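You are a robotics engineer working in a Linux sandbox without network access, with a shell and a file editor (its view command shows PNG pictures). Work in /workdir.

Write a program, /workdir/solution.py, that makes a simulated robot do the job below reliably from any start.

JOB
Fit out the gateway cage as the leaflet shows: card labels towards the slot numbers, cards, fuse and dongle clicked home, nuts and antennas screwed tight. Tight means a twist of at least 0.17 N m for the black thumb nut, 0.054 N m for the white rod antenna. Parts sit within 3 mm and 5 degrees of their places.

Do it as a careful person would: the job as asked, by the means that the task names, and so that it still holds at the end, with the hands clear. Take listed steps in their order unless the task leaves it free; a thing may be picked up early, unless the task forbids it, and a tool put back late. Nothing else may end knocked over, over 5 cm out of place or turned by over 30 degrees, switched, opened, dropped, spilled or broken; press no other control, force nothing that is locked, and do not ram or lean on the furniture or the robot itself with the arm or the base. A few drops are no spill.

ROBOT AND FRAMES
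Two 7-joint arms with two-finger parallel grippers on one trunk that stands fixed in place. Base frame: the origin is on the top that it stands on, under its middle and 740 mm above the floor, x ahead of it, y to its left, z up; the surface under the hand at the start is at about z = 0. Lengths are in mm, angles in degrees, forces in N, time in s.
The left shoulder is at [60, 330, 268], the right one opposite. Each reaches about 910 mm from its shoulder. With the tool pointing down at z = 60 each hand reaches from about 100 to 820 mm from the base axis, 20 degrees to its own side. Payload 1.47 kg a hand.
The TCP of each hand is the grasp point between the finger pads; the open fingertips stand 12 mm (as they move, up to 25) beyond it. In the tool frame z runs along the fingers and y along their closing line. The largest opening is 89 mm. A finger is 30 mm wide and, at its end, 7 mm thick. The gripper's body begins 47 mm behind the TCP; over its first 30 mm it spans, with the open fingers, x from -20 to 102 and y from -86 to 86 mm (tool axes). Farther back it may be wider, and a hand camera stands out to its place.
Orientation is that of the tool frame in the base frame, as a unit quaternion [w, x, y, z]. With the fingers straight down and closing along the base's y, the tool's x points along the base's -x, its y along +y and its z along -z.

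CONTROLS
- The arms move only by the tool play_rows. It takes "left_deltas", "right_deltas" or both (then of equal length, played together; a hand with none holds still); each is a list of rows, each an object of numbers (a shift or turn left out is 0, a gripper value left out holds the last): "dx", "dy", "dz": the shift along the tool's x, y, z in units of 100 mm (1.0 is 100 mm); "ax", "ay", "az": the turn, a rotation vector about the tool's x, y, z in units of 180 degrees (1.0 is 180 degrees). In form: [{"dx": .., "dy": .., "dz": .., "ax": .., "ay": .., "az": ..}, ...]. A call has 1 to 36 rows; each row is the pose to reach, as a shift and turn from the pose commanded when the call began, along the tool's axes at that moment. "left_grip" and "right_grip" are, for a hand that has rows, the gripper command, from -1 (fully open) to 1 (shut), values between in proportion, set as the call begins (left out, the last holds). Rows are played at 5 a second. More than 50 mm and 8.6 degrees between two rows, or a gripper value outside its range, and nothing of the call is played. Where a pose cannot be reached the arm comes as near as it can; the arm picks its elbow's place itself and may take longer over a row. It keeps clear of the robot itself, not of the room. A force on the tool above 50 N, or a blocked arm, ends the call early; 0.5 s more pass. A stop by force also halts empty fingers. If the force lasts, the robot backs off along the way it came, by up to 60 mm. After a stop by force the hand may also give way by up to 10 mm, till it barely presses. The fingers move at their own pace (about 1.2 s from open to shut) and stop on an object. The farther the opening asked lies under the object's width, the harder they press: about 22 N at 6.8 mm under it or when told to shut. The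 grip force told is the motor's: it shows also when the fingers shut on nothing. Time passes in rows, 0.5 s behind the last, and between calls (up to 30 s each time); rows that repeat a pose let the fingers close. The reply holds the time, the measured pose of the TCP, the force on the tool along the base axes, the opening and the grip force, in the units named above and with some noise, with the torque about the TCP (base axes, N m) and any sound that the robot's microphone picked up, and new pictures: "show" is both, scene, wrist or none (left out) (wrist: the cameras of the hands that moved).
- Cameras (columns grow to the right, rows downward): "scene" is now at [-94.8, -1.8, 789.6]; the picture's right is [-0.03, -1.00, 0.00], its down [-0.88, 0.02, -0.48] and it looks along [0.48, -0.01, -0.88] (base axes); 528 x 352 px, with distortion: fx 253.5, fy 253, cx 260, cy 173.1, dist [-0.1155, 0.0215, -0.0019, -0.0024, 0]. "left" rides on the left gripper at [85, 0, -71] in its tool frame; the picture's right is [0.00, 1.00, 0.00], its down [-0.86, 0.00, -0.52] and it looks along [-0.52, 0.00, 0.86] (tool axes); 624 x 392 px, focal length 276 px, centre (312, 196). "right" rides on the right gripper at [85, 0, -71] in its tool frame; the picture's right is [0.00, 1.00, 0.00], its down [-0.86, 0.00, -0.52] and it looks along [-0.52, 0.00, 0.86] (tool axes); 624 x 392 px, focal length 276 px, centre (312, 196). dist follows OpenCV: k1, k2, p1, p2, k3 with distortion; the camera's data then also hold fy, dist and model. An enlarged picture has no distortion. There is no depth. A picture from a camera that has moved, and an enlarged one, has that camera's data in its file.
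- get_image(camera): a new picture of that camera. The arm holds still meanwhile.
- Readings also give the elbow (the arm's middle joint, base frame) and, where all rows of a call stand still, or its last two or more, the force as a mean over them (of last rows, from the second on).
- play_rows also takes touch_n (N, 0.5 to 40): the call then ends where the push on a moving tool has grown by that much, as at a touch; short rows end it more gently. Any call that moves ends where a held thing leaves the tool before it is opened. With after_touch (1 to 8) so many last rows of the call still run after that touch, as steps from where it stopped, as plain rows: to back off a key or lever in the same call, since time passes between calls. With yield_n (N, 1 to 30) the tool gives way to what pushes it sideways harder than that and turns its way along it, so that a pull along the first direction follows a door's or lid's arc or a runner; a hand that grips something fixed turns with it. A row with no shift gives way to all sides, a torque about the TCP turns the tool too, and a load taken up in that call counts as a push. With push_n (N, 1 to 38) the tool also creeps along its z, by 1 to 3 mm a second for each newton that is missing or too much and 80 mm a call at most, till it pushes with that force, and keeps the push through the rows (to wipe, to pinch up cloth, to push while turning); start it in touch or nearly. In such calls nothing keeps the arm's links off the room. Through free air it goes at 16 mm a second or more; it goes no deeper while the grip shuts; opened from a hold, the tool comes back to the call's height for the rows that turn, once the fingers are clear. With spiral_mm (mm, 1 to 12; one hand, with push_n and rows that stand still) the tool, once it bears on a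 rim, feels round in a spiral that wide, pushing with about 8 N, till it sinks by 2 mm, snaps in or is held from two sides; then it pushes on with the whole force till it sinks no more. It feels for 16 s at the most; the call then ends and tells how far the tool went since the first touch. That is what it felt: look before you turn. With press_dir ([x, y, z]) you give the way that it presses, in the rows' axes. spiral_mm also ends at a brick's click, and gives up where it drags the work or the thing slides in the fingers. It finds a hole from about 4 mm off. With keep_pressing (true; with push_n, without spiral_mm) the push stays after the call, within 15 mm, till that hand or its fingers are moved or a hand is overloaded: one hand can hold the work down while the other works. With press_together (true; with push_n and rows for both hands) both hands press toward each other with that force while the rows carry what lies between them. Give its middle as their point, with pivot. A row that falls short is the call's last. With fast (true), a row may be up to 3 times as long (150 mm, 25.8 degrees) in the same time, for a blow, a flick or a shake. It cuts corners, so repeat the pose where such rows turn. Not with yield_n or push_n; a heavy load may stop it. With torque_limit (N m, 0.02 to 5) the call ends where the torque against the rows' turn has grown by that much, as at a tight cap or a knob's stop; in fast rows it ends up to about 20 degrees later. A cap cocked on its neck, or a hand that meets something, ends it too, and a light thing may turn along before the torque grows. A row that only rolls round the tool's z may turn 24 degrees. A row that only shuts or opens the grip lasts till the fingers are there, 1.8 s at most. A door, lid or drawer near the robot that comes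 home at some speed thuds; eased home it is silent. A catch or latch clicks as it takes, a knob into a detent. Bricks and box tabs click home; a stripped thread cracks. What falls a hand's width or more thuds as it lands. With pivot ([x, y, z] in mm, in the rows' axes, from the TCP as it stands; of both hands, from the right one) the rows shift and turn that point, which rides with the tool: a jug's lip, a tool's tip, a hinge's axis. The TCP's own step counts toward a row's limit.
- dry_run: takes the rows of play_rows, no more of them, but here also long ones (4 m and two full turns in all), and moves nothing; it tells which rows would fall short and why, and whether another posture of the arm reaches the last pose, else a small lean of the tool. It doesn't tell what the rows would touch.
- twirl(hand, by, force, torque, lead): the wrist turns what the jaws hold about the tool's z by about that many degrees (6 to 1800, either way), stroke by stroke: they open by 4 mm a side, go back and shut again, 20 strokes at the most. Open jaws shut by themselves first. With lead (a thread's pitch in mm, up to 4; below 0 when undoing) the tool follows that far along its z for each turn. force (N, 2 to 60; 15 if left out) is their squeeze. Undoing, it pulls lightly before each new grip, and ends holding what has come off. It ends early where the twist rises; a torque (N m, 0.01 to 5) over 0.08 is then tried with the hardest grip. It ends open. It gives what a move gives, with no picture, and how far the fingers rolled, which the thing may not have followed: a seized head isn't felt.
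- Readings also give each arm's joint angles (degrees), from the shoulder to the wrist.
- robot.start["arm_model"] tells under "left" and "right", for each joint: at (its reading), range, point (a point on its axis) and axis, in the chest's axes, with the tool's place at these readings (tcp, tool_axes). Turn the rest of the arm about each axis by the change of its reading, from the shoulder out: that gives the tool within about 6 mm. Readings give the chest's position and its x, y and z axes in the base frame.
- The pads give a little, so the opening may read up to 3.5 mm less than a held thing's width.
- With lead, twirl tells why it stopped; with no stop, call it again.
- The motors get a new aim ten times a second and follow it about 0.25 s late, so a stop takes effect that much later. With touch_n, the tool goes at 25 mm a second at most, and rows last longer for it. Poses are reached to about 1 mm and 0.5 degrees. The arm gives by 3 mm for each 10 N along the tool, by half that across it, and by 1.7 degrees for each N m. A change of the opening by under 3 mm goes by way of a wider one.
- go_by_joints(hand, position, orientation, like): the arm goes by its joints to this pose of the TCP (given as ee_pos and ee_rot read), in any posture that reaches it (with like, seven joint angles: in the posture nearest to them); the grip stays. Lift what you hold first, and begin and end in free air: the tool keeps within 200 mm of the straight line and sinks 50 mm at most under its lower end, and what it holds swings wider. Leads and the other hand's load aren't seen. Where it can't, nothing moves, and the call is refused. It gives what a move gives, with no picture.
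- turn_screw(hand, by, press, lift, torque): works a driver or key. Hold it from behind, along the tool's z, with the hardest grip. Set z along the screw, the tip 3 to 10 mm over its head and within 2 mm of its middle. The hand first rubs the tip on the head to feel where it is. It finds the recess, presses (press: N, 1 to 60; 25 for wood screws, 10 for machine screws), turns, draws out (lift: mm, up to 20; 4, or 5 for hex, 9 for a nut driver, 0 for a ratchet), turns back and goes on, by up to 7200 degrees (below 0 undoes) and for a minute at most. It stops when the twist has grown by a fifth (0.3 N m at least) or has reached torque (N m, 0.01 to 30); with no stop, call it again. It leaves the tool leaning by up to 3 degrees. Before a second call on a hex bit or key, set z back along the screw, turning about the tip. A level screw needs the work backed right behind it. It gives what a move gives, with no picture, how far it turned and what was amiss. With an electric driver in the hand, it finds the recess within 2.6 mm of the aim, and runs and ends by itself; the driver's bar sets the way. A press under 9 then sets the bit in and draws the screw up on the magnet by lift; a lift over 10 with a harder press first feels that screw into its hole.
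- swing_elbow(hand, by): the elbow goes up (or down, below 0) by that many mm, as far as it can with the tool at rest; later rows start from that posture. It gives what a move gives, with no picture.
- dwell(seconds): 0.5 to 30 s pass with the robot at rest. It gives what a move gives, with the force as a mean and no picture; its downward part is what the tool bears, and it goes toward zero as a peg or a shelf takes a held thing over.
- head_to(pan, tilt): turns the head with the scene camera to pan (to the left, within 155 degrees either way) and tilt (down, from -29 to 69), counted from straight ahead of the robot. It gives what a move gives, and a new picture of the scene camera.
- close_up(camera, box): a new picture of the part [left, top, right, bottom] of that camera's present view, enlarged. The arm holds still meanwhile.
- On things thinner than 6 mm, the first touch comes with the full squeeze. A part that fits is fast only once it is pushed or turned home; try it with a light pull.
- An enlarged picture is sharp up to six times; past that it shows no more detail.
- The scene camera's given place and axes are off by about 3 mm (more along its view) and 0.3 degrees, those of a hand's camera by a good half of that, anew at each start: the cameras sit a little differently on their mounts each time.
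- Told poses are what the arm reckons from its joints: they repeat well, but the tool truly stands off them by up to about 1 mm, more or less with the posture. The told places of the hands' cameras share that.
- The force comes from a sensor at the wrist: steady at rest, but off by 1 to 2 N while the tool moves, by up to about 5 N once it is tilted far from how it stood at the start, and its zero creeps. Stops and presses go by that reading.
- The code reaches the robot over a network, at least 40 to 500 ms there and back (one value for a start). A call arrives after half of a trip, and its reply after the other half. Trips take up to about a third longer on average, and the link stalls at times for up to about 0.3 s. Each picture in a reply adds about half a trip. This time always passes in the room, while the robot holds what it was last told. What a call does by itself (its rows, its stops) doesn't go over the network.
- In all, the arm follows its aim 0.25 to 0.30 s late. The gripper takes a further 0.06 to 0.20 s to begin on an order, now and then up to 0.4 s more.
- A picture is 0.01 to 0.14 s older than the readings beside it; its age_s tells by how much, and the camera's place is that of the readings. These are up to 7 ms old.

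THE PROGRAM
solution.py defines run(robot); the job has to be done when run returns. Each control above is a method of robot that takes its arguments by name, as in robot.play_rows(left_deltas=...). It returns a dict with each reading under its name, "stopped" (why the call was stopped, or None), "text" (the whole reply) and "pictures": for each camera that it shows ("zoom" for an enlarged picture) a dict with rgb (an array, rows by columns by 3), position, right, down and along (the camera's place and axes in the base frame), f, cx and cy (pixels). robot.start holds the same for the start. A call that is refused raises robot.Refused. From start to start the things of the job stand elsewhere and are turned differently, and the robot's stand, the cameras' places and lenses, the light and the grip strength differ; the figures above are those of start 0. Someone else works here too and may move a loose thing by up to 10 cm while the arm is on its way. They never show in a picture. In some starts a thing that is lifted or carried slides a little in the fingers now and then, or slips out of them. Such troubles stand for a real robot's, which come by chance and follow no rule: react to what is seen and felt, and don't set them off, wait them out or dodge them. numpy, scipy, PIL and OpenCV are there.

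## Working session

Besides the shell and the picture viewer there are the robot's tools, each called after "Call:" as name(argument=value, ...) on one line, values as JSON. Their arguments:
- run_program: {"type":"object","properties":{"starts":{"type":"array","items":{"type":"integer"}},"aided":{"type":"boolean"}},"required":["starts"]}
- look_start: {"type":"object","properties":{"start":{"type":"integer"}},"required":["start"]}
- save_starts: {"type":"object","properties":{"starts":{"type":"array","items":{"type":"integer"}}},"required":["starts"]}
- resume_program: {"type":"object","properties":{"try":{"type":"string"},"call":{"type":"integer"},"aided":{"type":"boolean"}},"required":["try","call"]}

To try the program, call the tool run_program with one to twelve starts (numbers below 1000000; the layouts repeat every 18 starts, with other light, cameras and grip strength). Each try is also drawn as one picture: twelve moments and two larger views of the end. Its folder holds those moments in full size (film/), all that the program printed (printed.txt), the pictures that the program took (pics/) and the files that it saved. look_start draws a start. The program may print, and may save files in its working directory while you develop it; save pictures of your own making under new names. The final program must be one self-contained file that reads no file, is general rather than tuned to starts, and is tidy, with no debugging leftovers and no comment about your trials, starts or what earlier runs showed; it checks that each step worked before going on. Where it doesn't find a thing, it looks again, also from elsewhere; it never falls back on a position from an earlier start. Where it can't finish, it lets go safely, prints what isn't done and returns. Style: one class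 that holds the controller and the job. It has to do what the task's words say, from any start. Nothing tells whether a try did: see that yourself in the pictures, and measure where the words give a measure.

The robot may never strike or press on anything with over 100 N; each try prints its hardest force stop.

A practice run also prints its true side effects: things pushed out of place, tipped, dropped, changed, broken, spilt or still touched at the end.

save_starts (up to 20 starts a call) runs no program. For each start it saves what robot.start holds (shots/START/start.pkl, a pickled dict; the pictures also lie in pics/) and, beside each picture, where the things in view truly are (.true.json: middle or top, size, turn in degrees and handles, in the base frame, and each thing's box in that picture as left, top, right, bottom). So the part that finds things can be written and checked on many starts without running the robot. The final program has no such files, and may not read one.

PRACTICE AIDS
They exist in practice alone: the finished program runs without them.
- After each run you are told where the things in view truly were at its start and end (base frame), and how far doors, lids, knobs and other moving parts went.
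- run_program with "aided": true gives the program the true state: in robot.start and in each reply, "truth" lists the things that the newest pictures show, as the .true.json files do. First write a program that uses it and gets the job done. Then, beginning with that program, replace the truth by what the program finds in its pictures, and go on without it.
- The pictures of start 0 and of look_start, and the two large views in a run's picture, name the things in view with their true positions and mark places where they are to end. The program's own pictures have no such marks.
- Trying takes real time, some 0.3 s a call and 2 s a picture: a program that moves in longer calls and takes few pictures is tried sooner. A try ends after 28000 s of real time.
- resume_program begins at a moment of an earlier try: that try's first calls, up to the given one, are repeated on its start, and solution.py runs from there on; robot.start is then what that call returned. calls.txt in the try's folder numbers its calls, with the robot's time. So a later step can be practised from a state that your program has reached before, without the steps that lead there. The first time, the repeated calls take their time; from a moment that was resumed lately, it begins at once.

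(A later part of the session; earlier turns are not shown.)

```bash
cd /workdir && cat src/30_looking.py
```

```text
    # ------------------------------------------------------------ looking

    def size_up_room(self):
        """Finds the table's edges, which have walls and a shelf beside them, and the leaflet."""
        pictures = [straightened(self.call("head_to", pan=pan, tilt=58)["pictures"]["scene"]) for pan in (40, 0, -40)]
        self.table = low, high = table_corners(pictures)
        self.room = joined([boxes((-900, 1200, -1500, 1500, -50, 0), (high[X], 1200, -1500, 1500, 0, 1500),
                                  (-900, 1200, high[Y] - 5, 1500, 0, 1500), (low[X] + 200, 1200, -1500, low[Y] - 35, 0, 1500)),
                            moved(leaflet_pose(pictures, low, high), LEAFLET.solid) + [0, 0, 0, 0, 8], MAST,
                            *[moved(shift(*arm.shoulder), COLUMN) for arm in self.arms.values()]])

    def snap(self, hand, points=None, margin=10.0):
        """A picture from a hand's camera, enlarged round the points if there are any."""
        if points is None:
            picture = self.call("get_image", camera=hand)["pictures"][hand]
        else:
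            self.call("dwell", seconds=0.5)
            whole = self.robot.start["pictures"][hand]
            size = np.array(whole["rgb"].shape[1::-1])
            local = placed(inv(self.tool(hand) @ HAND_CAMERA), points)
            scale = whole["f"] / np.maximum(local[:, Z:], 30)
            uv = [whole["cx"], whole["cy"]] + scale * local[:, :2]
            low, high = np.clip((uv - margin * scale).min(0), 0, size), np.clip((uv + margin * scale).max(0), 0, size)
            half = size / 2 * np.clip(((high - low) / size).max(), 0.2, 0.98)
            middle = np.clip((low + high) / 2, half, size - half)
            box = np.round([middle - half, middle + half]).astype(int).ravel().tolist()
            picture = self.call("close_up", camera=hand, box=box)["pictures"]["zoom"]
        blockers = joined([moved(self.tool(hand), finger_boxes(self.opening(hand)) + [0, 0, 0, 0, 0.7]),
                           *self.arm_boxes(OTHER[hand])])
        return Record(hand=hand, picture=picture, blockers=blockers)

    def view_of(self, shot):
        arm = self.arms[shot.hand]
        if arm.gains is None:
            arm.gains = white_balance([shot.picture, self.robot.start["pictures"][shot.hand]])
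        return make_view(shot.picture, camera_pose(shot.picture) @ arm.camera_error, arm.gains, shot.blockers)

    def view_thing(self, hand, thing, margin=10.0, any_colour=False):
        """An enlarged view of a thing; close to the hand its edges may count whatever shade and sheen make of them."""
        view = self.view_of(self.snap(hand, placed(thing.pose, thing.shape.edges.point), margin))
        view.edge_colours |= any_colour * (2 ** len(COLOURS) - 1)
        return view

    def aim_camera(self, target, eyes, penalty, worst=150.0):
        """Brings a camera to the best of the eye points, facing the target; gives its hand, or None."""
        cameras = shift(*eyes.T)
        cameras[:, :3, :3] = Rotation.from_rotvec(np.pi * unit(unit(target - eyes) + [1e-6, 0, 1])).as_matrix()
        rolls = np.array([turn(Z, roll) @ turn(X, -pitch) for roll in range(0, 360, 30) for pitch in (3, 14)])
        chains = (cameras[:, None] @ rolls @ inv(HAND_CAMERA)).reshape(-1, 1, 4, 4)
        for hand in HANDS[::1 if target[Y] > 0 else -1]:
            options = self.options(hand, chains, np.repeat(penalty, len(rolls)))
            options = list(itertools.islice(itertools.takewhile(lambda option: option.cost < worst, options), 17))
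            if options:
                self.park(OTHER[hand])
                if self.take_up(options):
                    return hand
        return None

    def survey(self, low, high):
        """Pictures from above of a part of the table."""
        xs, ys = (np.linspace(low[k], high[k], int((high[k] - low[k]) / 175) + 2) for k in (X, Y))
        offsets = np.array([(x, y, 340) for x in (-170, -85, 0, 85) for y in (-100, 0, 100)], float)
        shots = []
        for row, y in enumerate(ys):
            for x in xs[::1 if row % 2 else -1]:
                target = np.array([x, y, 0])
                hand = self.aim_camera(target, target + offsets, 0.25 * norm(offsets[:, :2]), 75)
                if hand:
                    shots.append(self.snap(hand))
        return shots

    def close_views(self, thing, count):
        """Enlarged views of a thing from directions that differ and show much of it."""
        middle, views = middle_of(thing), []
        tilt, heading, distance = (values.ravel() for values in np.meshgrid(
            (10, 24, 36), range(0, 360, 30), np.array([245, 295]) + max(thing.shape.radius - 80, 0)))
        directions = (turn(Z, heading) @ turn(Y, tilt))[:, :3, Z]
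        eyes = middle + distance[:, None] * directions
        points = placed(thing.pose, self.random.permutation(thing.shape.edges.point)[:80])
        others = self.surroundings(thing, part="opaque")
        penalty = np.array([70 * hidden(eye, points, others).mean() for eye in eyes]) + 15 * (tilt < 20) + 0.1 * distance - 24
        for _ in range(count):
            hand = self.aim_camera(middle, eyes, penalty)
            if hand:
                views.append(self.view_thing(hand, thing, 14))
                penalty += 120 * np.maximum(directions @ unit(views[-1].eye - middle) - 0.7, 0)
        return views

    def right_way_round(self, thing, pose, proof, others):
        """A card's pose or its half turn, by all that was seen so far of the fittings on its plate."""
        if "card" not in thing.kind:
            return pose
        for sign, turned in zip((1, -1), pose @ turn(Z, [0, 180])):
            result = fit(thing.shape, turned, proof, others, (0.1,) * 6, (0.5,), 6000)
            if result.total:
                thing.facing += sign * (result.match[(result.seen.point[:, 1:] > [22, 2.5]).all(1)] - 0.25).sum()
        pose, thing.facing = pose @ turn(Z, 180 * (thing.facing < 0)), min(abs(thing.facing), 12)
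        return pose

    def judge(self, thing, views, slack, scales):
        """Fits a thing to views from where it is thought to be; a small one that fits badly may have tumbled."""
        shape, others = thing.shape, self.surroundings(thing, part="opaque")
        proof = evidence(shape, views, middle_of(thing), shape.radius + 12)
        best = fit(shape, thing.pose, proof, others, slack, scales, 1500)
        if thing.kind in SMALL and scales[0] > 2 and best.score < 0.7:
            tumbles = twist(np.pad(Rotation.random(60, self.random).as_rotvec(), ((0, 0), (3, 0))))
            best = max([best] + [fit(shape, pose, proof, others, (8, 8, 8, 20, 20, 20), scales, 400)
                                 for pose in best.pose @ shift(*shape.centre) @ tumbles @ shift(*-shape.centre)],
                       key=lambda result: merit(shape, result, views, others) + 0.05 * (result is best))
        best.merit = merit(shape, best, views, others)
        best.pose = self.right_way_round(thing, best.pose, proof, others)
        return best

    def inspect(self, thing, count=2):
        """Looks closely where a thing is thought to be; corrects its pose and gives the views, if it is there."""
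        views = self.close_views(thing, count)
        result = self.judge(thing, views, loose_slack(thing.kind), (5, 2.5, 1.2, 0.6, 0.3))
        if result.merit < FAIR:
            return None
        thing.pose = result.pose
        return views

    def pick_out(self, thing, volume, views, tries, sure=SURE):
        """Settles on the likeliest place of a thing in a survey that stands a closer look."""
        thing.pose, refuted = None, []
        twins = [placed(self.seat_of(twin) if twin.fitted else twin.pose, twin.shape.centre[None])[0]
                 for twin in self.things if twin.kind == thing.kind and (twin.fitted or twin.pose is not None)]

        def apart_from(places):
            return all(norm(middle_of(thing) - place) > 8 for place in places)

        for candidate in candidates(thing, volume, views, self.surroundings()):
            thing.pose, thing.facing = candidate.pose, 0.0
            if candidate.merit > 0.15 and len(refuted) < tries and apart_from(refuted + twins):
                refuted.append(middle_of(thing))
                if candidate.merit > sure or self.inspect(thing) and apart_from(twins):
                    return True
        thing.pose = None
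        return False

    def calibrate(self, hand):
        """Finds how a camera sits on its hand, from views of the cage as the wrist rolls."""
        over = shift(*self.cage.pose[:2, 3], 215) @ turn(Z, np.arange(0, 360, 30)) @ turn(X, 180)
        chains = np.vstack([shift(x, 0, z) @ over for x in (0, -40, 40) for z in (0, 40)])[:, None]
        sweep = boxes((-115, 115, -115, 115, -130, -60), (-60, 60, -60, 60, -60, 25))
        self.park(OTHER[hand])
        for option in itertools.islice(self.options(hand, chains, np.repeat([0, 5, 5, 10, 5, 10], 12), sweep), 1):
            views = [self.view_thing(hand, self.cage) for roll in (-150, -90, -30, 30, 90, 150)
                     if self.travel(hand, np.append(option.joints[0][:6], roll))]
            self.arms[hand].camera_error, self.cage.pose = mount_error(
                CAGE, levelled(self.cage.pose), evidence(CAGE, views), boxes(), (5, 5, 0.5, 0.1, 0.1, 3))

    def take_stock(self):
        """Surveys the table, calibrates the cameras and finds all things that show."""
        self.size_up_room()
        for hand in HANDS:
            self.grip(hand, 0)
        low, high = self.table
        shots = self.survey(low + [130, 170], high - [130, 170])
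        for hand, arm in self.arms.items():
            arm.gains = white_balance([shot.picture for shot in shots if shot.hand == hand] + [self.robot.start["pictures"][hand]])
        views = [self.view_of(shot) for shot in shots]
        if not self.pick_out(self.cage, look_volume(views, low + 15, high - 15), views, 3, 0.2):
            raise RuntimeError("the cage isn't to be seen")
        for hand in HANDS:
            self.calibrate(hand)
        views = [self.view_of(shot) for shot in shots]
        volume = look_volume(views, low + 15, high - 15)
        for tray in self.trays:
            self.pick_out(tray, volume, views, 1, 0.15)
        for thing in sorted(self.steps, key=lambda thing: PLAINEST_FIRST.index(thing.kind)):
            self.pick_out(thing, volume, views, 3)

    def locate(self, thing):
        """Close views of a thing: where it was, else around there, else anywhere on the table."""
        for twin in self.steps:
            if thing.pose is None and twin.kind == thing.kind:
                thing.pose, twin.pose = twin.pose, None
        views = thing.pose is not None and self.inspect(thing)
        centre = self.table.mean(0) if thing.pose is None else middle_of(thing)[:2]
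        for reach in (2000,) if thing.pose is None else (110, 2000):
            if not views:
                low, high = np.clip([centre - reach, centre + reach], *self.table + [[110], [-110]])
                survey = [self.view_of(shot) for shot in self.survey(low, high)]
                volume = look_volume(survey, *np.clip([low - 130, high + 130], *self.table + [[15], [-15]]))
                views = self.pick_out(thing, volume, survey, 4) and self.inspect(thing)
        if not views:
            raise RuntimeError(f"the {thing.name} isn't to be seen")
        return views
```

```bash
cd /workdir && cat src/40_handling.py
```

```text
    # ------------------------------------------------------------ choosing grasps

    def seat_of(self, thing):
        return self.cage.pose @ thing.seat

    def fitting_cost(self, hand, thing, grasps, widths):
        """How awkward it is to set a thing into its seat with each grasp; infinite where it can't be done."""
        tools = self.seat_of(thing) @ like_turns(thing.kind, 45)[:, None] @ grasps
        others = self.surroundings(thing)
        room = np.array([gap(hands_at(turned, widths, 7), others, 4) for turned in tools])
        cost = np.where(room > 0.8, 3 * (4 - room), np.inf)
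        free = tools[room > 0.8]
        cost[room > 0.8] += self.postures(hand, np.array([free, shift(z=110) @ free]))[1].max(0).min(-1)
        return cost.min(0)

    def final_costs(self, hand, thing):
        """The same for all the grasps that a thing has."""
        grasps = grasps_of(thing.kind)
        cost, index = grasps.final.copy(), np.flatnonzero(np.isfinite(grasps.final))
        cost[index] += self.fitting_cost(hand, thing, grasps.poses[index], grasps.width[index])
        return np.resize(cost, len(grasps.poses))

    def pick_options(self, thing):
        """Ways to grasp a thing with either hand, best first by the cost of all that has to follow."""
        grasps, others, found = grasps_of(thing.kind), self.surroundings(thing), []
        finals = {hand: self.final_costs(hand, thing) for hand in HANDS}
        tools = thing.pose @ grasps.poses
        cost = grasps.cost + 0.008 * slant(tools) ** 2
        for failed in thing.failed:
            cost += 40 * np.exp(-np.add(*apart(failed, tools)) / 20)
        least = cost + np.minimum(np.minimum(*finals.values()), HANDOVER + 15)
        order = np.flatnonzero(slant(tools) < 62)
        order = order[np.argsort(least[order])]
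        stroke = turn(Z, np.arange(0, 151 if thing.kind in TIGHT and self.in_line(thing) else 1, 25))
        load = joined([hand_boxes(16), *moved(stroke[1:] @ shift(z=20), hand_boxes(16)[-5:] + [0, 0, 0, 0, 1] * np.c_[[3, 3, 25]])])
        for first in range(0, len(order), 600):
            index = order[first:first + 600]
            if found and found[0].cost < least[index[0]] + 20:
                break
            spares = np.array([14, 6])
            room = np.array([gap(hands_at(tools[index], grasps.width[index], spare, 25), others, 5) for spare in spares])
            cramped = np.where(room > 0.7, (5 - room) ** 2 + 14 - spares[:, None], np.inf)
            free = np.isfinite(cramped.min(0))
            index, spare, cramped = index[free], spares[cramped.argmin(0)[free]], cramped.min(0)[free]
            before = tools[index] @ shift(z=-STANDOFF)
            chains = np.stack([shift(z=np.maximum(CRUISE + 35 - before[:, Z, 3], 25)) @ before, tools[index],
                               shift(z=max(CRUISE - foot(thing.shape, thing.pose), 50)) @ tools[index]], 1)
            chains = np.hstack([chains, tools[index, None] @ stroke[2::2]])
            for hand in HANDS if len(index) else ():
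                onward = finals[hand][index]
                if not self.in_line(thing):
                    passing = passing_costs(grasps, index[onward > HANDOVER], finals[OTHER[hand]])[index]
                    onward = np.minimum(onward, np.minimum(HANDOVER + passing, REGRASP))
                for option in itertools.islice(self.options(hand, chains, cost[index] + cramped + onward, load), 40):
                    option.grasp = one_grasp(grasps, index[option.index], spare[option.index])
                    found.append(option)
            found.sort(key=lambda option: option.cost)
        return found

    def second_grasps(self, giver):
        """The best grasps, each from another direction, that a held thing leaves free for the other hand to fit it with."""
        held = self.held[giver]
        grasps = grasps_of(held.thing.kind)
        cost = grasps.cost + self.final_costs(OTHER[giver], held.thing)
        index = np.flatnonzero(np.isfinite(cost))
        cost[index] += sharing_costs(grasps, index, inv(held.mount), held.width)
        index = np.argsort(cost)[:np.isfinite(cost).sum()]
        firsts = np.unique(grasps.poses[index, :3, :3].round(1) + 0.0, axis=0, return_index=True)[1]
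        return [Record(**vars(one_grasp(grasps, k, 10)), cost=cost[k]) for k in index[np.sort(firsts)][:8]]

    def meetings(self, giver):
        """Yields postures in which both hands can be at the held thing, low over a clear part of the table."""
        taker, held, grasps = OTHER[giver], self.held[giver], self.second_grasps(giver)
        fixed = joined([self.surroundings(), CLUTTER])
        spots = np.array([shift(x, y, z) for x in (220, 290, 360, 430) for y in range(-200, 201, 100) for z in (190, 250)])
        over_cage = 120 - gap(moved(spots, boxes((-1, 1, -1, 1, -300, 0))), moved(self.cage.pose, CAGE.solid), 120)
        aims = np.array([turn(Z, heading + (-90 if giver == "left" else 90)) @ turn(Y, 90 + dip) @ turn(Z, roll)
                         for heading in (-35, 0, 35) for dip in (25, 45, 65) for roll in range(0, 360, 30)])
        tools = (spots[:, None] @ aims).reshape(-1, 4, 4)
        cost = self.postures(giver, tools)[1].min(-1) + np.repeat(0.2 * over_cage + 0.1 * spots[:, Z, 3], len(aims))
        cost[lowest_point(moved(tools, self.load_boxes(giver))) < CRUISE - 8] = np.inf
        index = np.argsort(cost)[:1000]
        takes = (tools[index] @ held.mount)[:, None] @ np.array([grasp.pose for grasp in grasps]).reshape(-1, 4, 4)
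        cost = cost[index, None] + self.postures(taker, takes)[1].min(-1) + [grasp.cost for grasp in grasps]
        for flat in np.argsort(cost, axis=None)[:min(np.isfinite(cost).sum(), 300)]:
            i, k = np.unravel_index(flat, cost.shape)
            give, take = tools[index[i]], takes[i, k]
            giving = next(self.options(giver, np.array([[give, give @ shift(z=-60)]])), None)
            if giving:
                around = joined([fixed, self.arm_boxes(giver, giving.joints[0])[0]])
                chain = np.array([[take @ shift(z=-50), take]])
                taking = next(self.options(taker, chain, 0, hand_boxes(grasps[k].opening), around), None)
                if taking:
                    yield giving, taking, grasps[k]

    def ready_to_fit(self, hand):
        held = self.held[hand]
        grasp = inv(held.mount)
        return (slant(grasp) < (20 if held.thing.kind in TIGHT else 52)
                and self.fitting_cost(hand, held.thing, (grasp @ shift(z=-0.8))[None], held.width)[0] < np.inf)

    # ------------------------------------------------------------ picking up, handing over, putting down

    def grasp(self, thing, views):
        """Takes hold of a thing where the views show it; gives the hand, or None if there is no way to it."""
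        for option in self.pick_options(thing)[:80:8]:
            hand, grasp = option.hand, option.grasp
            self.park(OTHER[hand])
            self.grip(hand, grasp.opening)
            if self.travel(hand, option.joints[0]):
                thing.failed.append(thing.pose @ grasp.pose)
                self.insist(self.glide(hand, thing.pose @ grasp.pose @ shift(z=-STANDOFF), pace=10, touch_n=8))
                self.last_look(hand, thing, views)
                self.seize(hand, thing, grasp)
                thing.failed.pop()
                return hand
        return None

    def last_look(self, hand, thing, views):
        """Makes sure, from just before a grasp, that the thing is still where the views showed it."""
        view = self.view_thing(hand, thing, any_colour=True)
        thing.pose = self.judge(thing, views + [view], (3, 3, 3, 3, 3, 3), (2, 1, 0.5)).pose
        result = self.judge(thing, [view], (0.5, 0.5, 0.5, 0.5, 0.5, 0.5), (1, 0.5, 0.3))
        if result.total > 30 and result.score < 0.3:
            raise RuntimeError(f"the {thing.name} has moved")
        thing.pose = result.pose

    def seize(self, hand, thing, grasp):
        goal = thing.pose @ grasp.pose
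        self.insist(self.glide(hand, goal @ shift(z=8 - STANDOFF), touch_n=8))
        idle = self.force(hand)[Z]
        stopped = self.glide(hand, goal, pace=3, touch_n=5)["stopped"]
        if max(apart(self.tool(hand), goal)) > 3:
            self.draw_back(hand, STANDOFF)
            raise RuntimeError(f"the fingers didn't get round the {thing.name}")
        if stopped:
            self.draw_back(hand, 1)
        elif apart(self.tool(hand), goal)[0] > 0.5:
            self.glide(hand, goal)
        self.grip(hand, 0)
        if not max(grasp.width - 4, EMPTY) < self.opening(hand) < max(grasp.width + 2.5, 7):
            self.grip(hand, grasp.opening)
            self.draw_back(hand, STANDOFF)
            raise RuntimeError(f"the fingers missed the {thing.name}")
        error = untwist(inv(self.tool(hand)) @ goal) * [1, 0, 1, 0, 1, 0]
        self.held[hand] = Record(thing=thing, mount=twist(error) @ inv(grasp.settled), width=grasp.width, idle=idle)

    def draw_back(self, hand, distance):
        self.glide(hand, self.tool(hand) @ shift(z=-distance), pace=10)

    def let_go(self, hand, back):
        """Opens the fingers a little and draws them back along themselves."""
        held, self.held[hand] = self.held[hand], None
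        held.thing.pose = self.tool(hand) @ held.mount
        self.grip(hand, held.width + 8)
        self.draw_back(hand, back)

    def lift(self, hand):
        """Lifts what a hand has grasped; if it is wedged in a tray, the other hand holds that down."""
        held, start = self.held[hand], self.tool(hand)
        held.thing.lifted = True
        self.glide(hand, shift(z=20) @ start, pace=4, touch_n=4)
        wedged = held.idle - self.force(hand)[Z] > HEAVIEST and self.hold_tray_down(hand, start)
        self.insist(self.glide(hand, shift(z=40) @ start, pace=4, touch_n=30))
        if wedged:
            self.draw_back(OTHER[hand], 150)
            self.park(OTHER[hand])
        self.rise(hand)
        self.check_hold(hand)

    def hold_tray_down(self, lifter, start):
        """Sets a lifted thing back, and the other hand's fingertips on the tray beside it; tells whether it did."""
        hand, thing = OTHER[lifter], self.held[lifter].thing
        spots = shift(*np.mgrid[-105:106, 15, -105:106, 15], 16).reshape(-1, 4, 4)
        spots = [tray.pose @ spots for tray in self.trays if tray.pose is not None
                 and gap(moved(thing.pose, thing.shape.solid)[None], moved(tray.pose, tray.shape.solid))[0] < 3]
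        if not spots:
            return False
        self.glide(lifter, start, pace=4, touch_n=8)
        away = norm(spots[0][:, :2, 3] - middle_of(thing)[:2])
        aims = np.array([turn(Z, heading) @ turn(Y, 180 - tilt) @ turn(Z, roll) @ shift(z=-fingertip(0))
                         for heading in range(0, 360, 45) for tilt in (20, 40) for roll in (0, 90, 270)])
        tools, away = np.vstack(spots[0][:, None] @ aims), np.repeat(away, len(aims))
        others = joined([self.surroundings(), *[moved(shift(z=z) @ start, self.load_boxes(lifter)) for z in (0, 45)]])
        free = np.concatenate([gap(hands_at(some, 0, 0, 50), others, 5) for some in np.array_split(tools, 8)]) > 1.5
        self.grip(hand, 0)
        chains = np.stack([tools[free] @ shift(z=-150), tools[free]], 1)
        option = self.take_up(self.options(hand, chains, 0.5 * away[free], obstacles=self.airspace(hand)))
        if option:
            self.insist(self.glide(hand, option.poses[1], pace=10, touch_n=6))
            self.glide(hand, shift(z=-15) @ option.poses[1], pace=2, touch_n=5)
        return bool(option)

    def check_hold(self, hand):
        """Sees how a thing now sits in the fingers, in which it may have slid downhill and swung."""
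        held = self.held[hand]
        thing = held.thing
        thing.pose = self.tool(hand) @ held.mount
        held.view = self.view_thing(hand, thing, 8, any_colour=True)
        tool, others = self.tool(hand), self.surroundings(part="opaque")
        proof = evidence(thing.shape, [held.view])
        downhill = shift(z=fingertip(held.width) - 8) @ turn(Y, np.degrees(np.arctan2(-tool[Z, X], -tool[Z, Z])))

        def attempt(slide, across, scales):
            mount = downhill @ slide @ inv(downhill) @ held.mount
            return fit(thing.shape, tool @ mount, proof, others, (across, 0.3, 2, 0.7, 5, 2), scales, 1500, inv(mount) @ downhill)

        best = attempt(np.eye(4), 0.05 if thing.kind in SMALL else 1, (1.5, 0.7, 0.3, 0.2))
        if best.score < 0.7:
            slides = [shift(z=z) @ turn(Y, angle) for z in (0, 5, 10) for angle in (0, -8, 8, -18, 18, -30, 30)]
            best = max([best] + [attempt(slide, 0.5, (4, 2, 1, 0.5, 0.2)) for slide in slides],
                       key=lambda result: result.score + 0.08 * (result is best))
        if best.score < 0.4:
            raise RuntimeError(f"the {thing.name} isn't in the fingers as it should be")
        thing.pose = self.right_way_round(thing, best.pose, proof, others)
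        held.mount = inv(tool) @ thing.pose

    def hand_over(self, giver):
        """Passes a thing to the other hand, in a grasp to fit it with; gives that hand."""
        taker, thing = OTHER[giver], self.held[giver].thing
        for giving, taking, grasp in itertools.islice(self.meetings(giver), 0, 20, 5):
            if self.travel(giver, giving.joints[0]):
                self.grip(taker, grasp.opening)
                if self.travel(taker, taking.joints[0]):
                    break
        else:
            raise RuntimeError(f"the {thing.name} has to be grasped anew")
        self.check_hold(giver)
        self.insist(self.glide(taker, thing.pose @ grasp.pose @ shift(z=-STANDOFF), touch_n=8))
        self.last_look(taker, thing, [self.held[giver].view])
        self.seize(taker, thing, grasp)
        self.let_go(giver, 60)
        self.park(giver)
        self.check_hold(taker)
        return taker

    def put_down(self, hand):
        """Sets the held thing down on a clear part of the table, in the way of resting that is nearest to hand."""
        held = self.held[hand]
        shape, load, others = held.thing.shape, self.load_boxes(hand), self.surroundings()[1:]
        leans = np.vstack([turn(Y, side * tilt) @ like_turns(held.thing.kind)
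                           for tilt, _ in rests(held.thing.kind)[0] for side in SIDES]) @ inv(held.mount)
        lean = leans[slant(leans).argmin()]
        lean = twist([0, 0, 0, *unit(np.cross(lean[:3, Z], [0, 0, -1])) * np.radians(max(slant(lean) - 35, 0))]) @ lean
        lean = shift(*-placed(lean @ held.mount, shape.centre[None])[0, :2], -lowest_point(moved(lean, load))) @ lean
        low, high = self.table
        x, y, yaw = (values.ravel() for values in np.meshgrid(
            np.arange(low[X] + 140, high[X] - 200, 25), np.arange(low[Y] + 290, high[Y] - 290, 25), range(0, 360, 90)))
        tools = shift(x, y) @ turn(Z, yaw) @ lean
        room = gap(moved(tools, load), others, 60)
        tools, room = tools[room > 8], room[room > 8]
        self.park(OTHER[hand])
        option = self.take_up(self.options(hand, np.stack([shift(z=CRUISE) @ tools, tools], 1), 2 * (60 - room)))
        if not option:
            raise RuntimeError(f"there is no place to put the {held.thing.name} down")
        if not self.glide(hand, shift(z=10) @ option.poses[1], pace=10, touch_n=6)["stopped"]:
            self.glide(hand, shift(z=-15) @ option.poses[1], pace=1.5, touch_n=3)
        self.let_go(hand, STANDOFF)
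        self.rise(hand)

    def move_aside(self, thing):
        hand = self.grasp(thing, self.locate(thing))
        if hand:
            self.lift(hand)
            self.put_down(hand)
        return bool(hand)

    def neighbours(self, thing, lift):
        """The loose parts with how near they come to a thing that is lifted that much, the nearest first."""
        body = moved(shift(z=lift) @ thing.pose, thing.shape.opaque)[None]
        return sorted(((gap(body, moved(other.pose, other.shape.opaque))[0], other) for other in self.steps
                       if other.pose is not None and other is not thing), key=lambda pair: pair[0])
```

```bash
cd /workdir && cat src/50_fitting.py; cat dev/debug.py mk.py lg.sh res.sh dev/ed.py
```

```text
    # ------------------------------------------------------------ fitting the parts

    def nearest_seat(self, thing):
        """A thing's seat, turned the way that is nearest to how the thing now stands."""
        seat = self.seat_of(thing)
        if thing.kind in ROUND:
            local = levelled(inv(seat) @ thing.pose)
            return seat @ shift(*-local[:2, 3]) @ local
        seats = seat @ like_turns(thing.kind)
        return seats[apart(thing.pose, seats)[1].argmin()]

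    def in_line(self, thing):
        """Whether a thing is already on its way into its seat."""
        error = untwist(inv(self.nearest_seat(thing)) @ thing.pose)
        return norm(error[:2]) < 3 and np.degrees(norm(error[3:])) < 5 and -4 < error[Z] < thing.entry - 1

    def height(self, hand):
        """How high the held thing stands over its seat."""
        held = self.held[hand]
        return (inv(self.seat_of(held.thing)) @ self.tool(hand) @ held.mount)[Z, 3]

    def tool_for(self, hand, height):
        """The tool's pose that holds the thing at a height over its seat."""
        held = self.held[hand]
        held.thing.pose = self.tool(hand) @ held.mount
        return self.nearest_seat(held.thing) @ shift(z=height) @ inv(held.mount)

    def lower(self, hand, height, **options):
        """Takes the held thing straight to a height over its seat."""
        return self.glide(hand, shift(z=height - self.height(hand)) @ self.tool(hand), **options)

    def press(self, hand, force, **options):
        """Presses straight down."""
        return self.play(hand, np.zeros((4, 6)), push_n=force, press_dir=(-self.tool(hand)[Z, :3]).tolist(), **options)

    def sight_cage(self, hand):
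        """Sees anew, past the held thing, where the cage stands."""
        view, held = self.view_thing(hand, self.cage), self.held[hand]
        view.blockers = joined([view.blockers, moved(self.tool(hand) @ held.mount, held.thing.shape.solid) + [0, 0, 0, 0, 1]])
        result = self.judge(self.cage, [view], (3, 3, 0.2, 0.05, 0.05, 3), (2, 1, 0.5, 0.25))
        self.cage_moved = result.score < 0.35
        if self.cage_moved:
            raise RuntimeError("the cage isn't where it was")
        self.cage.pose = levelled(result.pose)

    def carry_over(self, hand):
        """Carries the held thing to high over its seat."""
        held = self.held[hand]
        tools = self.seat_of(held.thing) @ like_turns(held.thing.kind) @ inv(held.mount)
        room = gap(hands_at(tools, held.width, 8), self.surroundings(), 4)
        tools, room = tools[room > 0], room[room > 0]
        lift = np.maximum(CRUISE - lowest_point(moved(tools, self.load_boxes(hand))), held.thing.entry + 20)
        self.park(OTHER[hand])
        self.rise(hand)
        if not self.take_up(self.options(hand, np.stack([shift(z=lift) @ tools, tools], 1), 10 * (4 - room))):
            raise RuntimeError(f"there is no way to the seat of the {held.thing.name}")

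    def line_up(self, hand):
        """Brings the held thing to just over its seat, by sight."""
        entry = self.held[hand].thing.entry
        self.carry_over(hand)
        for _ in range(5):
            self.check_hold(hand)
            self.sight_cage(hand)
            goal = self.tool_for(hand, entry + 4)
            distance, angle = apart(self.tool(hand), goal)
            if angle > 20:
                self.carry_over(hand)
            elif max(distance, angle) > 1.5:
                self.insist(self.glide(hand, goal, pace=8, touch_n=6))
            else:
                self.settle(hand, goal)
                return
        raise RuntimeError(f"the {self.held[hand].thing.name} couldn't be lined up")

    def enter(self, hand):
        """Lowers the held thing into its guides, or onto its stud, feeling for the way if it meets a rim."""
        thing = self.held[hand].thing
        thing.clicked = False
        self.lower(hand, thing.entry - 9, pace=1.5, touch_n=4)
        if self.height(hand) > thing.entry - (7 if thing.entry > 20 else 3):
            self.press(hand, 8, spiral_mm=3.5)
        if self.height(hand) > thing.entry - (7 if thing.entry > 20 else 1):
            raise RuntimeError(f"the {thing.name} didn't find its way in")

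    def push_home(self, hand):
        """Presses the held thing into its seat, harder each time till it has clicked or lies on it."""
        thing = self.held[hand].thing
        self.lower(hand, 0, pace=4, touch_n=7)
        for force in (6, 12, 17, 22, 26, 30, 36):
            self.press(hand, force)
            home = self.height(hand) < 2 and (thing.clicked or thing.kind in UNLATCHED)
            if home:
                break
        self.press(hand, 1)
        if not (home or thing.clicked):
            raise RuntimeError(f"the {thing.name} didn't go home")
        self.let_go(hand, 25)

    def screw_tight(self, hand):
        """Turns the thing that stands on its thread till the twist is well over what counts as tight."""
        held = self.held[hand]
        thing = held.thing
        self.press(hand, 3)
        self.held[hand] = None
        for _ in range(6):
            reason = self.call("twirl", hand=hand, by=1800, lead=PITCH[thing.kind], torque=1.3 * TIGHT[thing.kind])["stopped"]
            thing.pose = self.tool(hand) @ held.mount
            self.say(f"off {untwist(inv(self.nearest_seat(thing)) @ thing.pose)}")
            if reason:
                break
        self.grip(hand, held.width + 8)
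        self.draw_back(hand, 25)
        if "torque asked for" not in str(reason):
            raise RuntimeError(f"the {thing.name} didn't come tight")

    def confirm(self, hand, thing):
        """Sees that a thing sits in its place; from then on it is part of the cage."""
        self.rise(hand)
        view = self.view_thing(hand, thing, 25)
        thing.pose = seat = self.nearest_seat(thing)
        result = self.judge(thing, [view], (1, 1, 3, 1, 1, 1), (2, 1, 0.5, 0.3))
        distance, angle = apart(seat, result.pose)
        if result.score < 0.3 or distance > 2.5 or angle > 4:
            raise RuntimeError(f"the {thing.name} doesn't sit in its place")
        self.cage.shape = combined(self.cage.shape, thing.shape, inv(self.cage.pose) @ seat)
        thing.pose, thing.fitted = None, True

    def pick_up(self, thing):
        """Finds and grasps a thing, clearing other parts out of its way; gives the hand."""
        views = self.locate(thing)
        for room, other in self.neighbours(thing, 6):
            if room < 0 and middle_of(other)[Z] > middle_of(thing)[Z] and self.move_aside(other):
                views = self.locate(thing)
        hand = self.grasp(thing, views)
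        if not hand:
            any(self.move_aside(other) for room, other in self.neighbours(thing, 0) if room < 25)
            raise RuntimeError(f"there was no way to grasp the {thing.name}")
        return hand

    def fit_part(self, thing):
        if self.cage_moved:
            self.locate(self.cage)
        hand = self.pick_up(thing)
        if not self.in_line(thing):
            self.lift(hand)
            if not self.ready_to_fit(hand):
                hand = self.hand_over(hand)
            self.line_up(hand)
            self.enter(hand)
            if thing.kind in TIGHT:
                self.press(hand, 2)
                self.let_go(hand, 25)
                self.rise(hand)
                hand = self.pick_up(thing)
                if not self.in_line(thing):
                    raise RuntimeError(f"the {thing.name} didn't stay on its thread")
        if thing.kind in TIGHT:
            self.screw_tight(hand)
        else:
            self.push_home(hand)
        self.confirm(hand, thing)

    def free_hands(self):
        """After a mishap: takes both hands out of the way, putting down what they hold."""
        for hand in sorted(HANDS, key=lambda hand: self.held[hand] is not None) * 2:
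            try:
                self.rise(hand)
                if self.held[hand]:
                    self.put_down(hand)
            except RuntimeError as trouble:
                self.say(trouble)

    def persist(self, action, *arguments):
        """Tries an action till it goes through; tells whether it did."""
        for _ in range(ATTEMPTS):
            try:
                action(*arguments)
                return True
            except (RuntimeError, self.robot.Refused) as trouble:
                self.say(trouble)
                self.free_hands()
        return False

    def work(self):
        if self.persist(self.take_stock):
            for thing in self.steps:
                if not (thing.fitted or self.persist(self.fit_part, thing)):
                    break
                self.say(f"the {thing.name} is fitted")
        for hand in HANDS:
            self.persist(self.park, hand)
        missing = [thing.name for thing in self.steps if not thing.fitted]
        self.say("not done: " + ", ".join(missing) if missing else "the cage is fitted out")


def run(robot):
    CageFitter(robot).work()


# ======== development only
import os, pickle, time, traceback
cv2.setNumThreads(1)
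np.set_printoptions(precision=1, suppress=True, linewidth=200)
DEG = np.array([1, 1, 1, 57.3, 57.3, 57.3])
def _overlay(v, shape, pose, others):
    im = (255 * (v.rgb / 255.) ** .8).astype(np.uint8)
    i, P, m = outline(shape, pose, v.eye, joined([others, v.blockers]))
    for u in project(v, placed(pose, P))[0]:
        if abs(u).max() < 3000: cv2.circle(im, (int(u[0] * 16), int(u[1] * 16)), 12, (255, 0, 255), -1, cv2.LINE_AA, 4)
    return im
class Debug(CageFitter):
    n = 0
    def log(s, *a):
        with open('log.txt', 'a') as f: print(s.n, '%.0f' % s.state['time'], *a, file=f)
    def say(s, t):
        s.log('SAY', t)
        if str(t).startswith(('not done', 'the cage is fitted')): print(str(t)[:60])
    def call(s, control, **k):
        s.n += 1
        try: r = super().call(control, **k)
        except s.robot.Refused as e: s.log('REFUSED', control, e); raise
        h = k.get('hand') or ('left' if 'left_deltas' in k else 'right' if 'right_deltas' in k else None)
        extra = [l for l in r['text'].split('\n') if l and not l.startswith(('time', 'left_', 'right_', 'chest', 'head', 'left joints allow', 'right joints allow')) and l != r['stopped']]
        if h:
            a = {x: y for x, y in k.items() if x not in ('hand', 'position', 'orientation', 'like', 'press_dir') and 'deltas' not in x}
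            d = np.array(list(k[h + '_deltas'][-1].values())) * [100, 100, 100, 180, 180, 180] if control == 'play_rows' else s.joints(h).round()
            s.log(' .', control[:4], h[0], d, a, '@', s.tool(h)[:3, 3], 'F', s.force(h), 'w', s.state[h + '_gripper_width'], s.state[h + '_finger_force'], 'Tz', s.state[h + '_torque'][2], '|', (r['stopped'] or '').split('; the comm')[0].replace('the force on the tool changed by as much as was asked', 'TOUCH').replace('stopped in ', ''), extra or '')
        if TORQUE and control == 'twirl' and 'torque asked' in str(r['stopped']) and s.now.name in ('nut 2', 'antenna of slot 7'):
            T = lambda: s.call('dwell', seconds=.5)[h + '_torque'][2]
            curve = [T()]; s.grip(h, 0); curve.append(T())
            for i in range(14):
                q = CageFitter.call(s, 'play_rows', **{h + '_deltas': [{'az': (1.5 if i < 8 else 4) / 180}] * 2}); s.n += 1; curve.append(T())
                if 'heard' in q: curve.append(q['heard'])
            s.log('CURVE', s.now.name, curve)
        elif any('ound' in l for l in extra): s.log(' .', control, extra)
        return r
    def view_of(s, shot):
        v = super().view_of(shot); v.rgb = shot.picture['rgb']; v.gains = s.arms[shot.hand].gains; return v
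    def event(s, tag, thing, views, **k):
        V = [dict(png=cv2.imencode('.png', v.rgb)[1], f=v.f, cx=v.centre[0] + .5, cy=v.centre[1] + .5, pose=v.pose, gains=v.gains, blockers=v.blockers) for v in views]
        os.makedirs('ev', exist_ok=True)
        pickle.dump(dict(kind=thing.kind, views=V, others=s.surroundings(thing, part='opaque'), **k), open('ev/%04d_%s%d.pkl' % (s.n, tag, len(V)), 'wb'))
    def draw(s, tag, views, thing, pose):
        os.makedirs('dbg', exist_ok=True)
        if views: cv2.imwrite('dbg/%04d_%s_%s.jpg' % (s.n, tag, thing.kind[:3]), np.hstack([_overlay(v, thing.shape, pose, s.surroundings(thing, part='opaque')) for v in views[-3:]])[..., ::-1])
    def judge(s, thing, views, slack, scales):
        f = thing.facing; r = super().judge(thing, views, slack, scales)
        if thing.kind != 'cage' or r.score < .55: s.event('J', thing, views, prior=thing.pose, pose=r.pose, slack=slack, scales=scales)
        s.log('JUDGE', thing.name, len(views), 'merit %.2f score %.2f n %d' % (r.merit, r.score, r.total), 'at', placed(r.pose, thing.shape.centre[None])[0], 'up %.2f' % r.pose[2, 2], 'fc %.0f' % thing.facing, 'moved', untwist(inv(thing.pose) @ r.pose) * DEG)
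        s.draw('j%d' % len(views), views, thing, r.pose); return r
    def check_hold(s, hand):
        held = s.held[hand]; m = held.mount
        try: super().check_hold(hand)
        finally:
            s.event('H', held.thing, [held.view], prior=s.tool(hand) @ m, pose=s.tool(hand) @ held.mount, tool=s.tool(hand), width=held.width)
            r = fit(held.thing.shape, s.tool(hand) @ held.mount, evidence(held.thing.shape, [held.view]), s.surroundings(part='opaque'), (.001,) * 6, (.2,), 1500)
            s.log('HOLD', held.thing.name, 'score %.2f n %d fc %.0f' % (r.score, r.total, held.thing.facing), untwist(shift(z=-16) @ held.mount @ inv(m) @ shift(z=16)) * DEG); s.draw('hold', [held.view], held.thing, r.pose)
    def calibrate(s, hand):
        super().calibrate(hand); s.log('CAL', hand, (untwist(s.arms[hand].camera_error) * DEG * 10), s.cage.pose[:3, 3])
    def dump(s):
        d = {k: v for k, v in vars(s).items() if k not in ('robot', 'state') and not callable(v)}
        d['start0'] = s.robot.start; d['st'] = {k: v for k, v in s.state.items() if k != 'pictures'}
        pickle.dump(d, open('state%04d.pkl' % s.n, 'wb')); s.log('DUMP cpu %.0f' % time.process_time())
    def fit_part(s, thing):
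        s.now = thing; s.dump(); s.log('PART', thing.name); return super().fit_part(thing)
    def press(s, hand, force, **k):
        r = super().press(hand, force, **k); s.off(hand); return r
    def lower(s, hand, height, **k):
        r = super().lower(hand, height, **k); s.off(hand); return r
    def off(s, h):
        t = s.held[h].thing; t.pose = s.tool(h) @ s.held[h].mount
        s.log('  OFF', untwist(inv(s.nearest_seat(t)) @ t.pose) * DEG)
    def pick_options(s, thing):
        o = super().pick_options(thing)
        s.log('PICK', thing.name, len(o), *([o[0].hand, 'cost %.0f' % o[0].cost, 'w', o[0].grasp.width, o[0].grasp.opening, (o[0].grasp.pose @ shift(z=fingertip(o[0].grasp.width)))[:3, 3], o[0].grasp.pose[:3, 2], o[0].joints[1]] if o else []))
        return o
RESUME = None
TORQUE = True
EXP = None
def run(robot):
    if RESUME:
        d = pickle.load(open(RESUME, 'rb')); now = dict(robot.start); robot.start.update(d.pop('start0'))
        job = Debug(robot); job.state = {**d.pop('st'), **now}; vars(job).update(d)
        job.take_stock = lambda: None
        fresh = Debug(robot)
        for t, u in zip(job.things, fresh.things): vars(t).update({**vars(u), **{k: v for k, v in vars(t).items() if k not in ('seat', 'entry') and (k != 'shape' or t.kind == 'cage')}})
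    else: job = Debug(robot)
    try: exec(EXP, {**globals(), 'job': job, 's': job}) if EXP else job.work()
    except BaseException: job.log(traceback.format_exc()); print(traceback.format_exc()[-300:])
    job.dump()
import glob,sys
s=''.join(open(f).read() for f in sorted(glob.glob('/workdir/src/*.py')))
if 'final' not in sys.argv:
    s=s.replace('import functools','import os; os.environ["OPENBLAS_NUM_THREADS"]="1"\nimport functools',1)+open('/workdir/dev/debug.py').read()
    if len(sys.argv)>1 and sys.argv[1]!='-': s=s.replace('RESUME = None','RESUME = %r'%('/workdir/'+sys.argv[1]))
    if len(sys.argv)>2: s=s.replace('EXP = None','EXP = %r'%open(sys.argv[2]).read())
open('/workdir/solution.py','w').write(s); compile(s,'solution.py','exec'); print(len(s.split('\n')),'lines')
#!/bin/bash
# lg.sh RUN [from [to]] : compact log
awk -v a=${2:-0} -v b=${3:-99999} '($1+0>=a && $1+0<=b)' /workdir/runs/$1/log.txt | sed -E 's/ +/ /g; s/\[ /[/g; s/ \]/]/g; s/-?0\. /0 /g; s/\. ([0-9-])/ \1/g; s/-?0\.\]/0]/g; s/\[0 0 0 0 0 0\]//; s/ Tz -?0\.0[0-9]?//; s/\{\}//; s/ \| *$//; s/(left|right)_grip.: (-?[0-9]\.[0-9]{1,2})[0-9]*/g\2/; s/ \. play//' | tr -d "'" | cut -c1-${W:-230}
#!/bin/bash
# res.sh RUN N [exp] : build for resume at state N, print the call number
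python mk.py runs/$1/state$(printf %04d $2).pkl $3
echo call $(( $2 - $(awk -v n=$2 '$1<=n && /REFUSED/' runs/$1/log.txt | wc -l) ))
import glob
def rep(f,a,b):
    p=glob.glob(f'/workdir/src/{f}*')[0] if '/' not in f else '/workdir/'+f; s=open(p).read(); assert s.count(a)==1,(f,s.count(a),a[:60]); open(p,'w').write(s.replace(a,b))
def fn(f,name,new):
    """replace a whole def"""
    import re
    p=glob.glob(f'/workdir/src/{f}*')[0]; s=open(p).read()
    m=re.search(r'^( *)def %s\(.*?(?=\n\n+\1[^ \n]|\n\n\n|\Z)'%name,s,re.S|re.M); assert m,name
    open(p,'w').write(s[:m.start()]+new.strip('\n')+(s[m.end():] or '\n'))
```

```bash
cd /workdir && for s in 0 1 2 3 5 6 7 8 9; do echo "== $s"; grep -E "SAY|CURVE" runs/020_start$s/log.txt | grep -v "is fitted" | grep -v "SAY off" | cut -c1-220; done; cat /tmp/mock_a.txt | cut -c1-250
```

```text
== 0
250 430 SAY the fingers didn't get round the green card of slot 2
270 472 SAY a move was stopped: stopped in row 10 (left hand): the force on the tool changed by as much as was asked; the commanded pose now lies on the row's line, as far along as the tool got
== 1
284 399 SAY the fingers didn't get round the green card of slot 2
304 433 SAY the fingers didn't get round the green card of slot 2
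760 1079 SAY the nut 1 has moved
946 1643 CURVE nut 2 [0.01, 0.03, 0.09, 0.13, 0.04, -0.02, 0.07, 0.04, 0.1, 0.13, 0.21, 0.11, 0.18, 0.26, 0.24, 0.19]
958 1658 SAY there was no way to grasp the fuse
966 1670 SAY there was no way to grasp the fuse
973 1682 SAY there was no way to grasp the fuse
980 1696 SAY there was no way to grasp the fuse
987 1710 SAY there was no way to grasp the fuse
995 1725 SAY there was no way to grasp the fuse
1002 1737 SAY there was no way to grasp the fuse
1011 1755 SAY there was no way to grasp the fuse
1018 1763 SAY there was no way to grasp the fuse
1019 1772 SAY not done: fuse, dongle, antenna of slot 3, antenna of slot 7
== 2
235 406 SAY there is no way to the seat of the filter
540 949 SAY the orange card of slot 7 slipped out of the fingers
867 1640 SAY the nut 2 slipped out of the fingers
868 1642 SAY a move was stopped: stopped (left hand): the held thing left the tool; the commanded pose is now the measured one
980 1968 CURVE nut 2 [0.01, -0.05, 0.02, 0.03, 0.12, 0.05, 0.15, 0.03, 0.09, 0.17, 0.15, 0.12, 0.15, 0.25, 0.26, 0.23]
1215 2641 CURVE antenna of slot 7 [0.01, -0.02, 0.1, 0.08, 0.09, 0.09, 0.03, 0.1, 0.19, 0.18, 0.14, 0.13, 0.09, 0.02, 0.09, 0.1]
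== 3
784 1522 CURVE nut 2 [0.01, 0.03, 0.06, 0.06, 0.07, 0.1, 0.09, 0.13, 0.13, 0.17, 0.05, 0.09, 0.21, 0.14, 0.28, 0.18]
1018 2160 CURVE antenna of slot 7 [-0.01, 0.0, 0.07, 0.09, 0.13, 0.14, 0.17, 0.18, 0.18, 0.17, 0.14, 0.1, 0.06, 0.02, 0.08, 0.13]
== 5
171 252 SAY the fan slipped out of the fingers
565 807 SAY the black card of slot 4 slipped out of the fingers
753 1072 SAY a move was stopped: stopped in row 9 (right hand): the force on the tool changed by as much as was asked; the commanded pose now lies on the row's line, as far along as the tool got
769 1096 SAY a move was stopped: stopped in row 10 (right hand): the force on the tool changed by as much as was asked; the commanded pose now lies on the row's line, as far along as the tool got
853 1211 SAY a move was stopped: stopped in row 8 (right hand): the force on the tool changed by as much as was asked; the commanded pose now lies on the row's line, as far along as the tool got
885 1259 SAY the fingers didn't get round the green card of slot 5
963 1378 SAY there was no way to grasp the lock bar
969 1386 SAY there was no way to grasp the lock bar
976 1393 SAY there was no way to grasp the lock bar
982 1399 SAY there was no way to grasp the lock bar
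988 1404 SAY there was no way to grasp the lock bar
994 1410 SAY there was no way to grasp the lock bar
1000 1416 SAY there was no way to grasp the lock bar
1006 1422 SAY there was no way to grasp the lock bar
1012 1429 SAY there was no way to grasp the lock bar
1013 1432 SAY not done: lock bar, nut 1, nut 2, fuse, dongle, antenna of slot 3, antenna of slot 7
== 6
819 1536 CURVE nut 2 [-0.01, 0.03, 0.02, 0.08, 0.15, 0.15, 0.15, 0.09, 0.04, 0.13, 0.2, 0.18, 0.1, 0.25, 0.13, 0.16]
1078 2155 CURVE antenna of slot 7 [0.01, 0.01, 0.05, 0.07, 0.08, 0.08, 0.07, 0.08, 0.09, 0.05, 0.1, 0.14, 0.19, 0.16, 0.15, 0.09]
== 7
252 448 SAY a move was stopped: stopped in row 5 (right hand): the force on the tool changed by as much as was asked; the commanded pose now lies on the row's line, as far along as the tool got
336 600 SAY the fingers didn't get round the red card of slot 1
356 642 SAY the fingers didn't get round the red card of slot 1
703 1240 SAY there was no way to grasp the lock bar
709 1249 SAY there was no way to grasp the lock bar
715 1256 SAY there was no way to grasp the lock bar
721 1264 SAY there was no way to grasp the lock bar
727 1272 SAY there was no way to grasp the lock bar
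733 1282 SAY there was no way to grasp the lock bar
739 1292 SAY there was no way to grasp the lock bar
745 1300 SAY there was no way to grasp the lock bar
751 1307 SAY there was no way to grasp the lock bar
752 1310 SAY not done: lock bar, nut 1, nut 2, fuse, dongle, antenna of slot 3, antenna of slot 7
== 8
660 1097 SAY there was no way to grasp the lock bar
666 1105 SAY there was no way to grasp the lock bar
672 1112 SAY there was no way to grasp the lock bar
678 1120 SAY there was no way to grasp the lock bar
684 1129 SAY there was no way to grasp the lock bar
691 1137 SAY there was no way to grasp the lock bar
697 1146 SAY there was no way to grasp the lock bar
703 1154 SAY there was no way to grasp the lock bar
709 1161 SAY there was no way to grasp the lock bar
710 1165 SAY not done: lock bar, nut 1, nut 2, fuse, dongle, antenna of slot 3, antenna of slot 7
== 9
165 279 SAY the fan slipped out of the fingers
0 fan:r22 fil:r26 gre:l77>13 red:r21 bla:r43 yel:l21 ora:l17 blu:r72>8 gre:l25 loc:r36 nut:l26Tr18 nut:r45Tl18 fus:r14 don:l34/15 ant:l14Tl13 ant:l15Tl13 t32
1 fan:r17 fil:r23 gre:l102>10 red:r75>18 bla:r83>11 yel:l86>14 ora:l18 blu:l17 gre:r90>16 loc:r54 nut:l24Tl19 nut:l25Tl16 fus:r127>8 don:r36/15 ant:r77Tl15 ant:r67Tl15 t24
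2 fan:r54/15 fil:r65/15 gre:r110>13 red:r78>15 bla:r83>8 yel:l142>32 ora:l80>21 blu:l18 gre:l24 loc:r46 nut:l19Tl16 nut:l24Tl19 fus:l24/15 don:r45/15 ant:r104Tl18 ant:r70Tl15 t22
3 fan:r25 fil:r26 gre:r35/15 red:r80>13 bla:r70>10 yel:r101>12 ora:l15 blu:l20 gre:r88>13 loc:l65 nut:l21Tl17 nut:l48Tl19 fus:r30/15 don:r37/15 ant:r79Tl15 t16
4 fan:r20 fil:r23 gre:r92>17 red:l20 bla:r72>8 yel:r136>8 ora:r89>12 blu:r104>9 gre:l21 loc:r62 nut:r19Tl18 nut:r59Tl18 fus:r15 don:r29/15 ant:r75Tl15 ant:r65Tl15 t17
5 fan:r33/15 fil:r24 gre:r80>17 red:l19 bla:r120f>14 yel:r85>14 ora:l15 blu:r77>12 gre:r77>10 loc:r54 nut:r21Tl18 nut:l23Tl16 fus:r17 don:r36/15 ant:r83Tl14 t15
6 fan:l36/15 fil:r34 gre:r55/15 red:r78>67 bla:r162f>78 yel:l27 ora:r86>23 blu:l18 gre:r78>12 loc:l71 nut:r37Tl18 nut:l24Tl18 fus:r25 don:r44/15 ant:r79fTl15 ant:r100fTr53 t18
7 fan:r18 fil:r27 gre:l91>10 red:r116>9 bla:r82>14 yel:l90>7 ora:l21 blu:r18 gre:r75>13 loc:r32 nut:l222/15Tr19 nut:r27Tl18 fus:l37/15 don:l15 ant:l13Tr15 ant:l14Tr15 t18
8 fan:r32/15 fil:r39/15 gre:l98>10 red:l22 bla:r114>10 yel:r124/45 ora:r18 blu:r16 gre:l78>15 loc:r30 nut:l84fTl18 nut:l19Tr18 fus:r99>8 don:l33/15 ant:l74>19Tl15 t17
9 fan:r72f fil:r23 gre:l77>37 red:l22 bla:l79>13 yel:l22 ora:r72>8 blu:r75>11 gre:l21 loc:r54 nut:r21Tl18 nut:l42Tl15 fus:r23 don:r36/15 ant:r75Tl15 ant:r68Tl15 t27
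10 fan:r20 fil:r26 gre:l117>13 red:r79>8 bla:r22 yel:r74>13 ora:l77>16 blu:r78>14 gre:l93>7 loc:r38 nut:l21Tr18 nut:l18Tl15 fus:l31/15 don:l34/15 ant:l14Tr15 t23
11 fan:r27 fil:r45 gre:l71>15 red:r23 bla:l95>12 yel:l164>11 ora:r17 blu:r23 gre:r78>8 loc:r35 nut:!!NOMEET r231 [ 74. 146.  10.] nut:l88fTl15 fus:r99f/30 don:l21 ant:l20Tr16 ant:l15Tl13 t29
12 fan:l19 fil:r27 gre:r89>11 red:l21 bla:r18 yel:r79>9 ora:r72>9 blu:r91>14 gre:l84>10 loc:r38 nut:l63fTr18 nut:l18Tl17 fus:r43/15 don:l34/15 ant:l14Tr15 t17
13 fan:r33/15 fil:r32/15 gre:l110>22 red:l86>58 bla:l83>9 yel:l89>15 ora:l24 blu:l31 gre:l129>23 loc:l101 nut:l109Tl101 nut:l32Tr19 fus:l25 don:l20 ant:r16Tr13 ant:l16Tl14 t36
14 fan:r50/15 fil:r26 gre:l77>17 red:r21 bla:!!NOPICK0 [ 477. -105.   17.] yel:l31 ora:l20 blu:l18 gre:l27 loc:r39 nut:r21Tr18 fus:l57/30 don:l34/15 ant:l15Tr15 ant:l15Tl15 t19
15 fan:l26 fil:r25 gre:l75>7 red:l133f>32 bla:r77>15 yel:l84>15 ora:l19 blu:r93>14 gre:l117>15 loc:l106 nut:l84Tr19 nut:r23Tr15 fus:r14 don:l15 ant:l13Tr16 ant:l14Tr15 t19
16 fan:r26 fil:r27 gre:r83>6 red:l22 bla:l97>14 yel:r86>8 ora:l17 blu:r74>16 gre:l22 loc:r42 nut:l32Tl15 nut:l17Tl15 fus:l26/15 don:r55/15 ant:r97Tl15 t31
17 fan:r25 fil:r28 gre:r90>13 red:l20 bla:r40 yel:l95>16 ora:r82>15 blu:r82>34 gre:l21 loc:l66 nut:l26Tl16 nut:l42Tl16 fus:r31 don:r36/15 ant:r78Tl14 ant:r73Tl15 t99
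```

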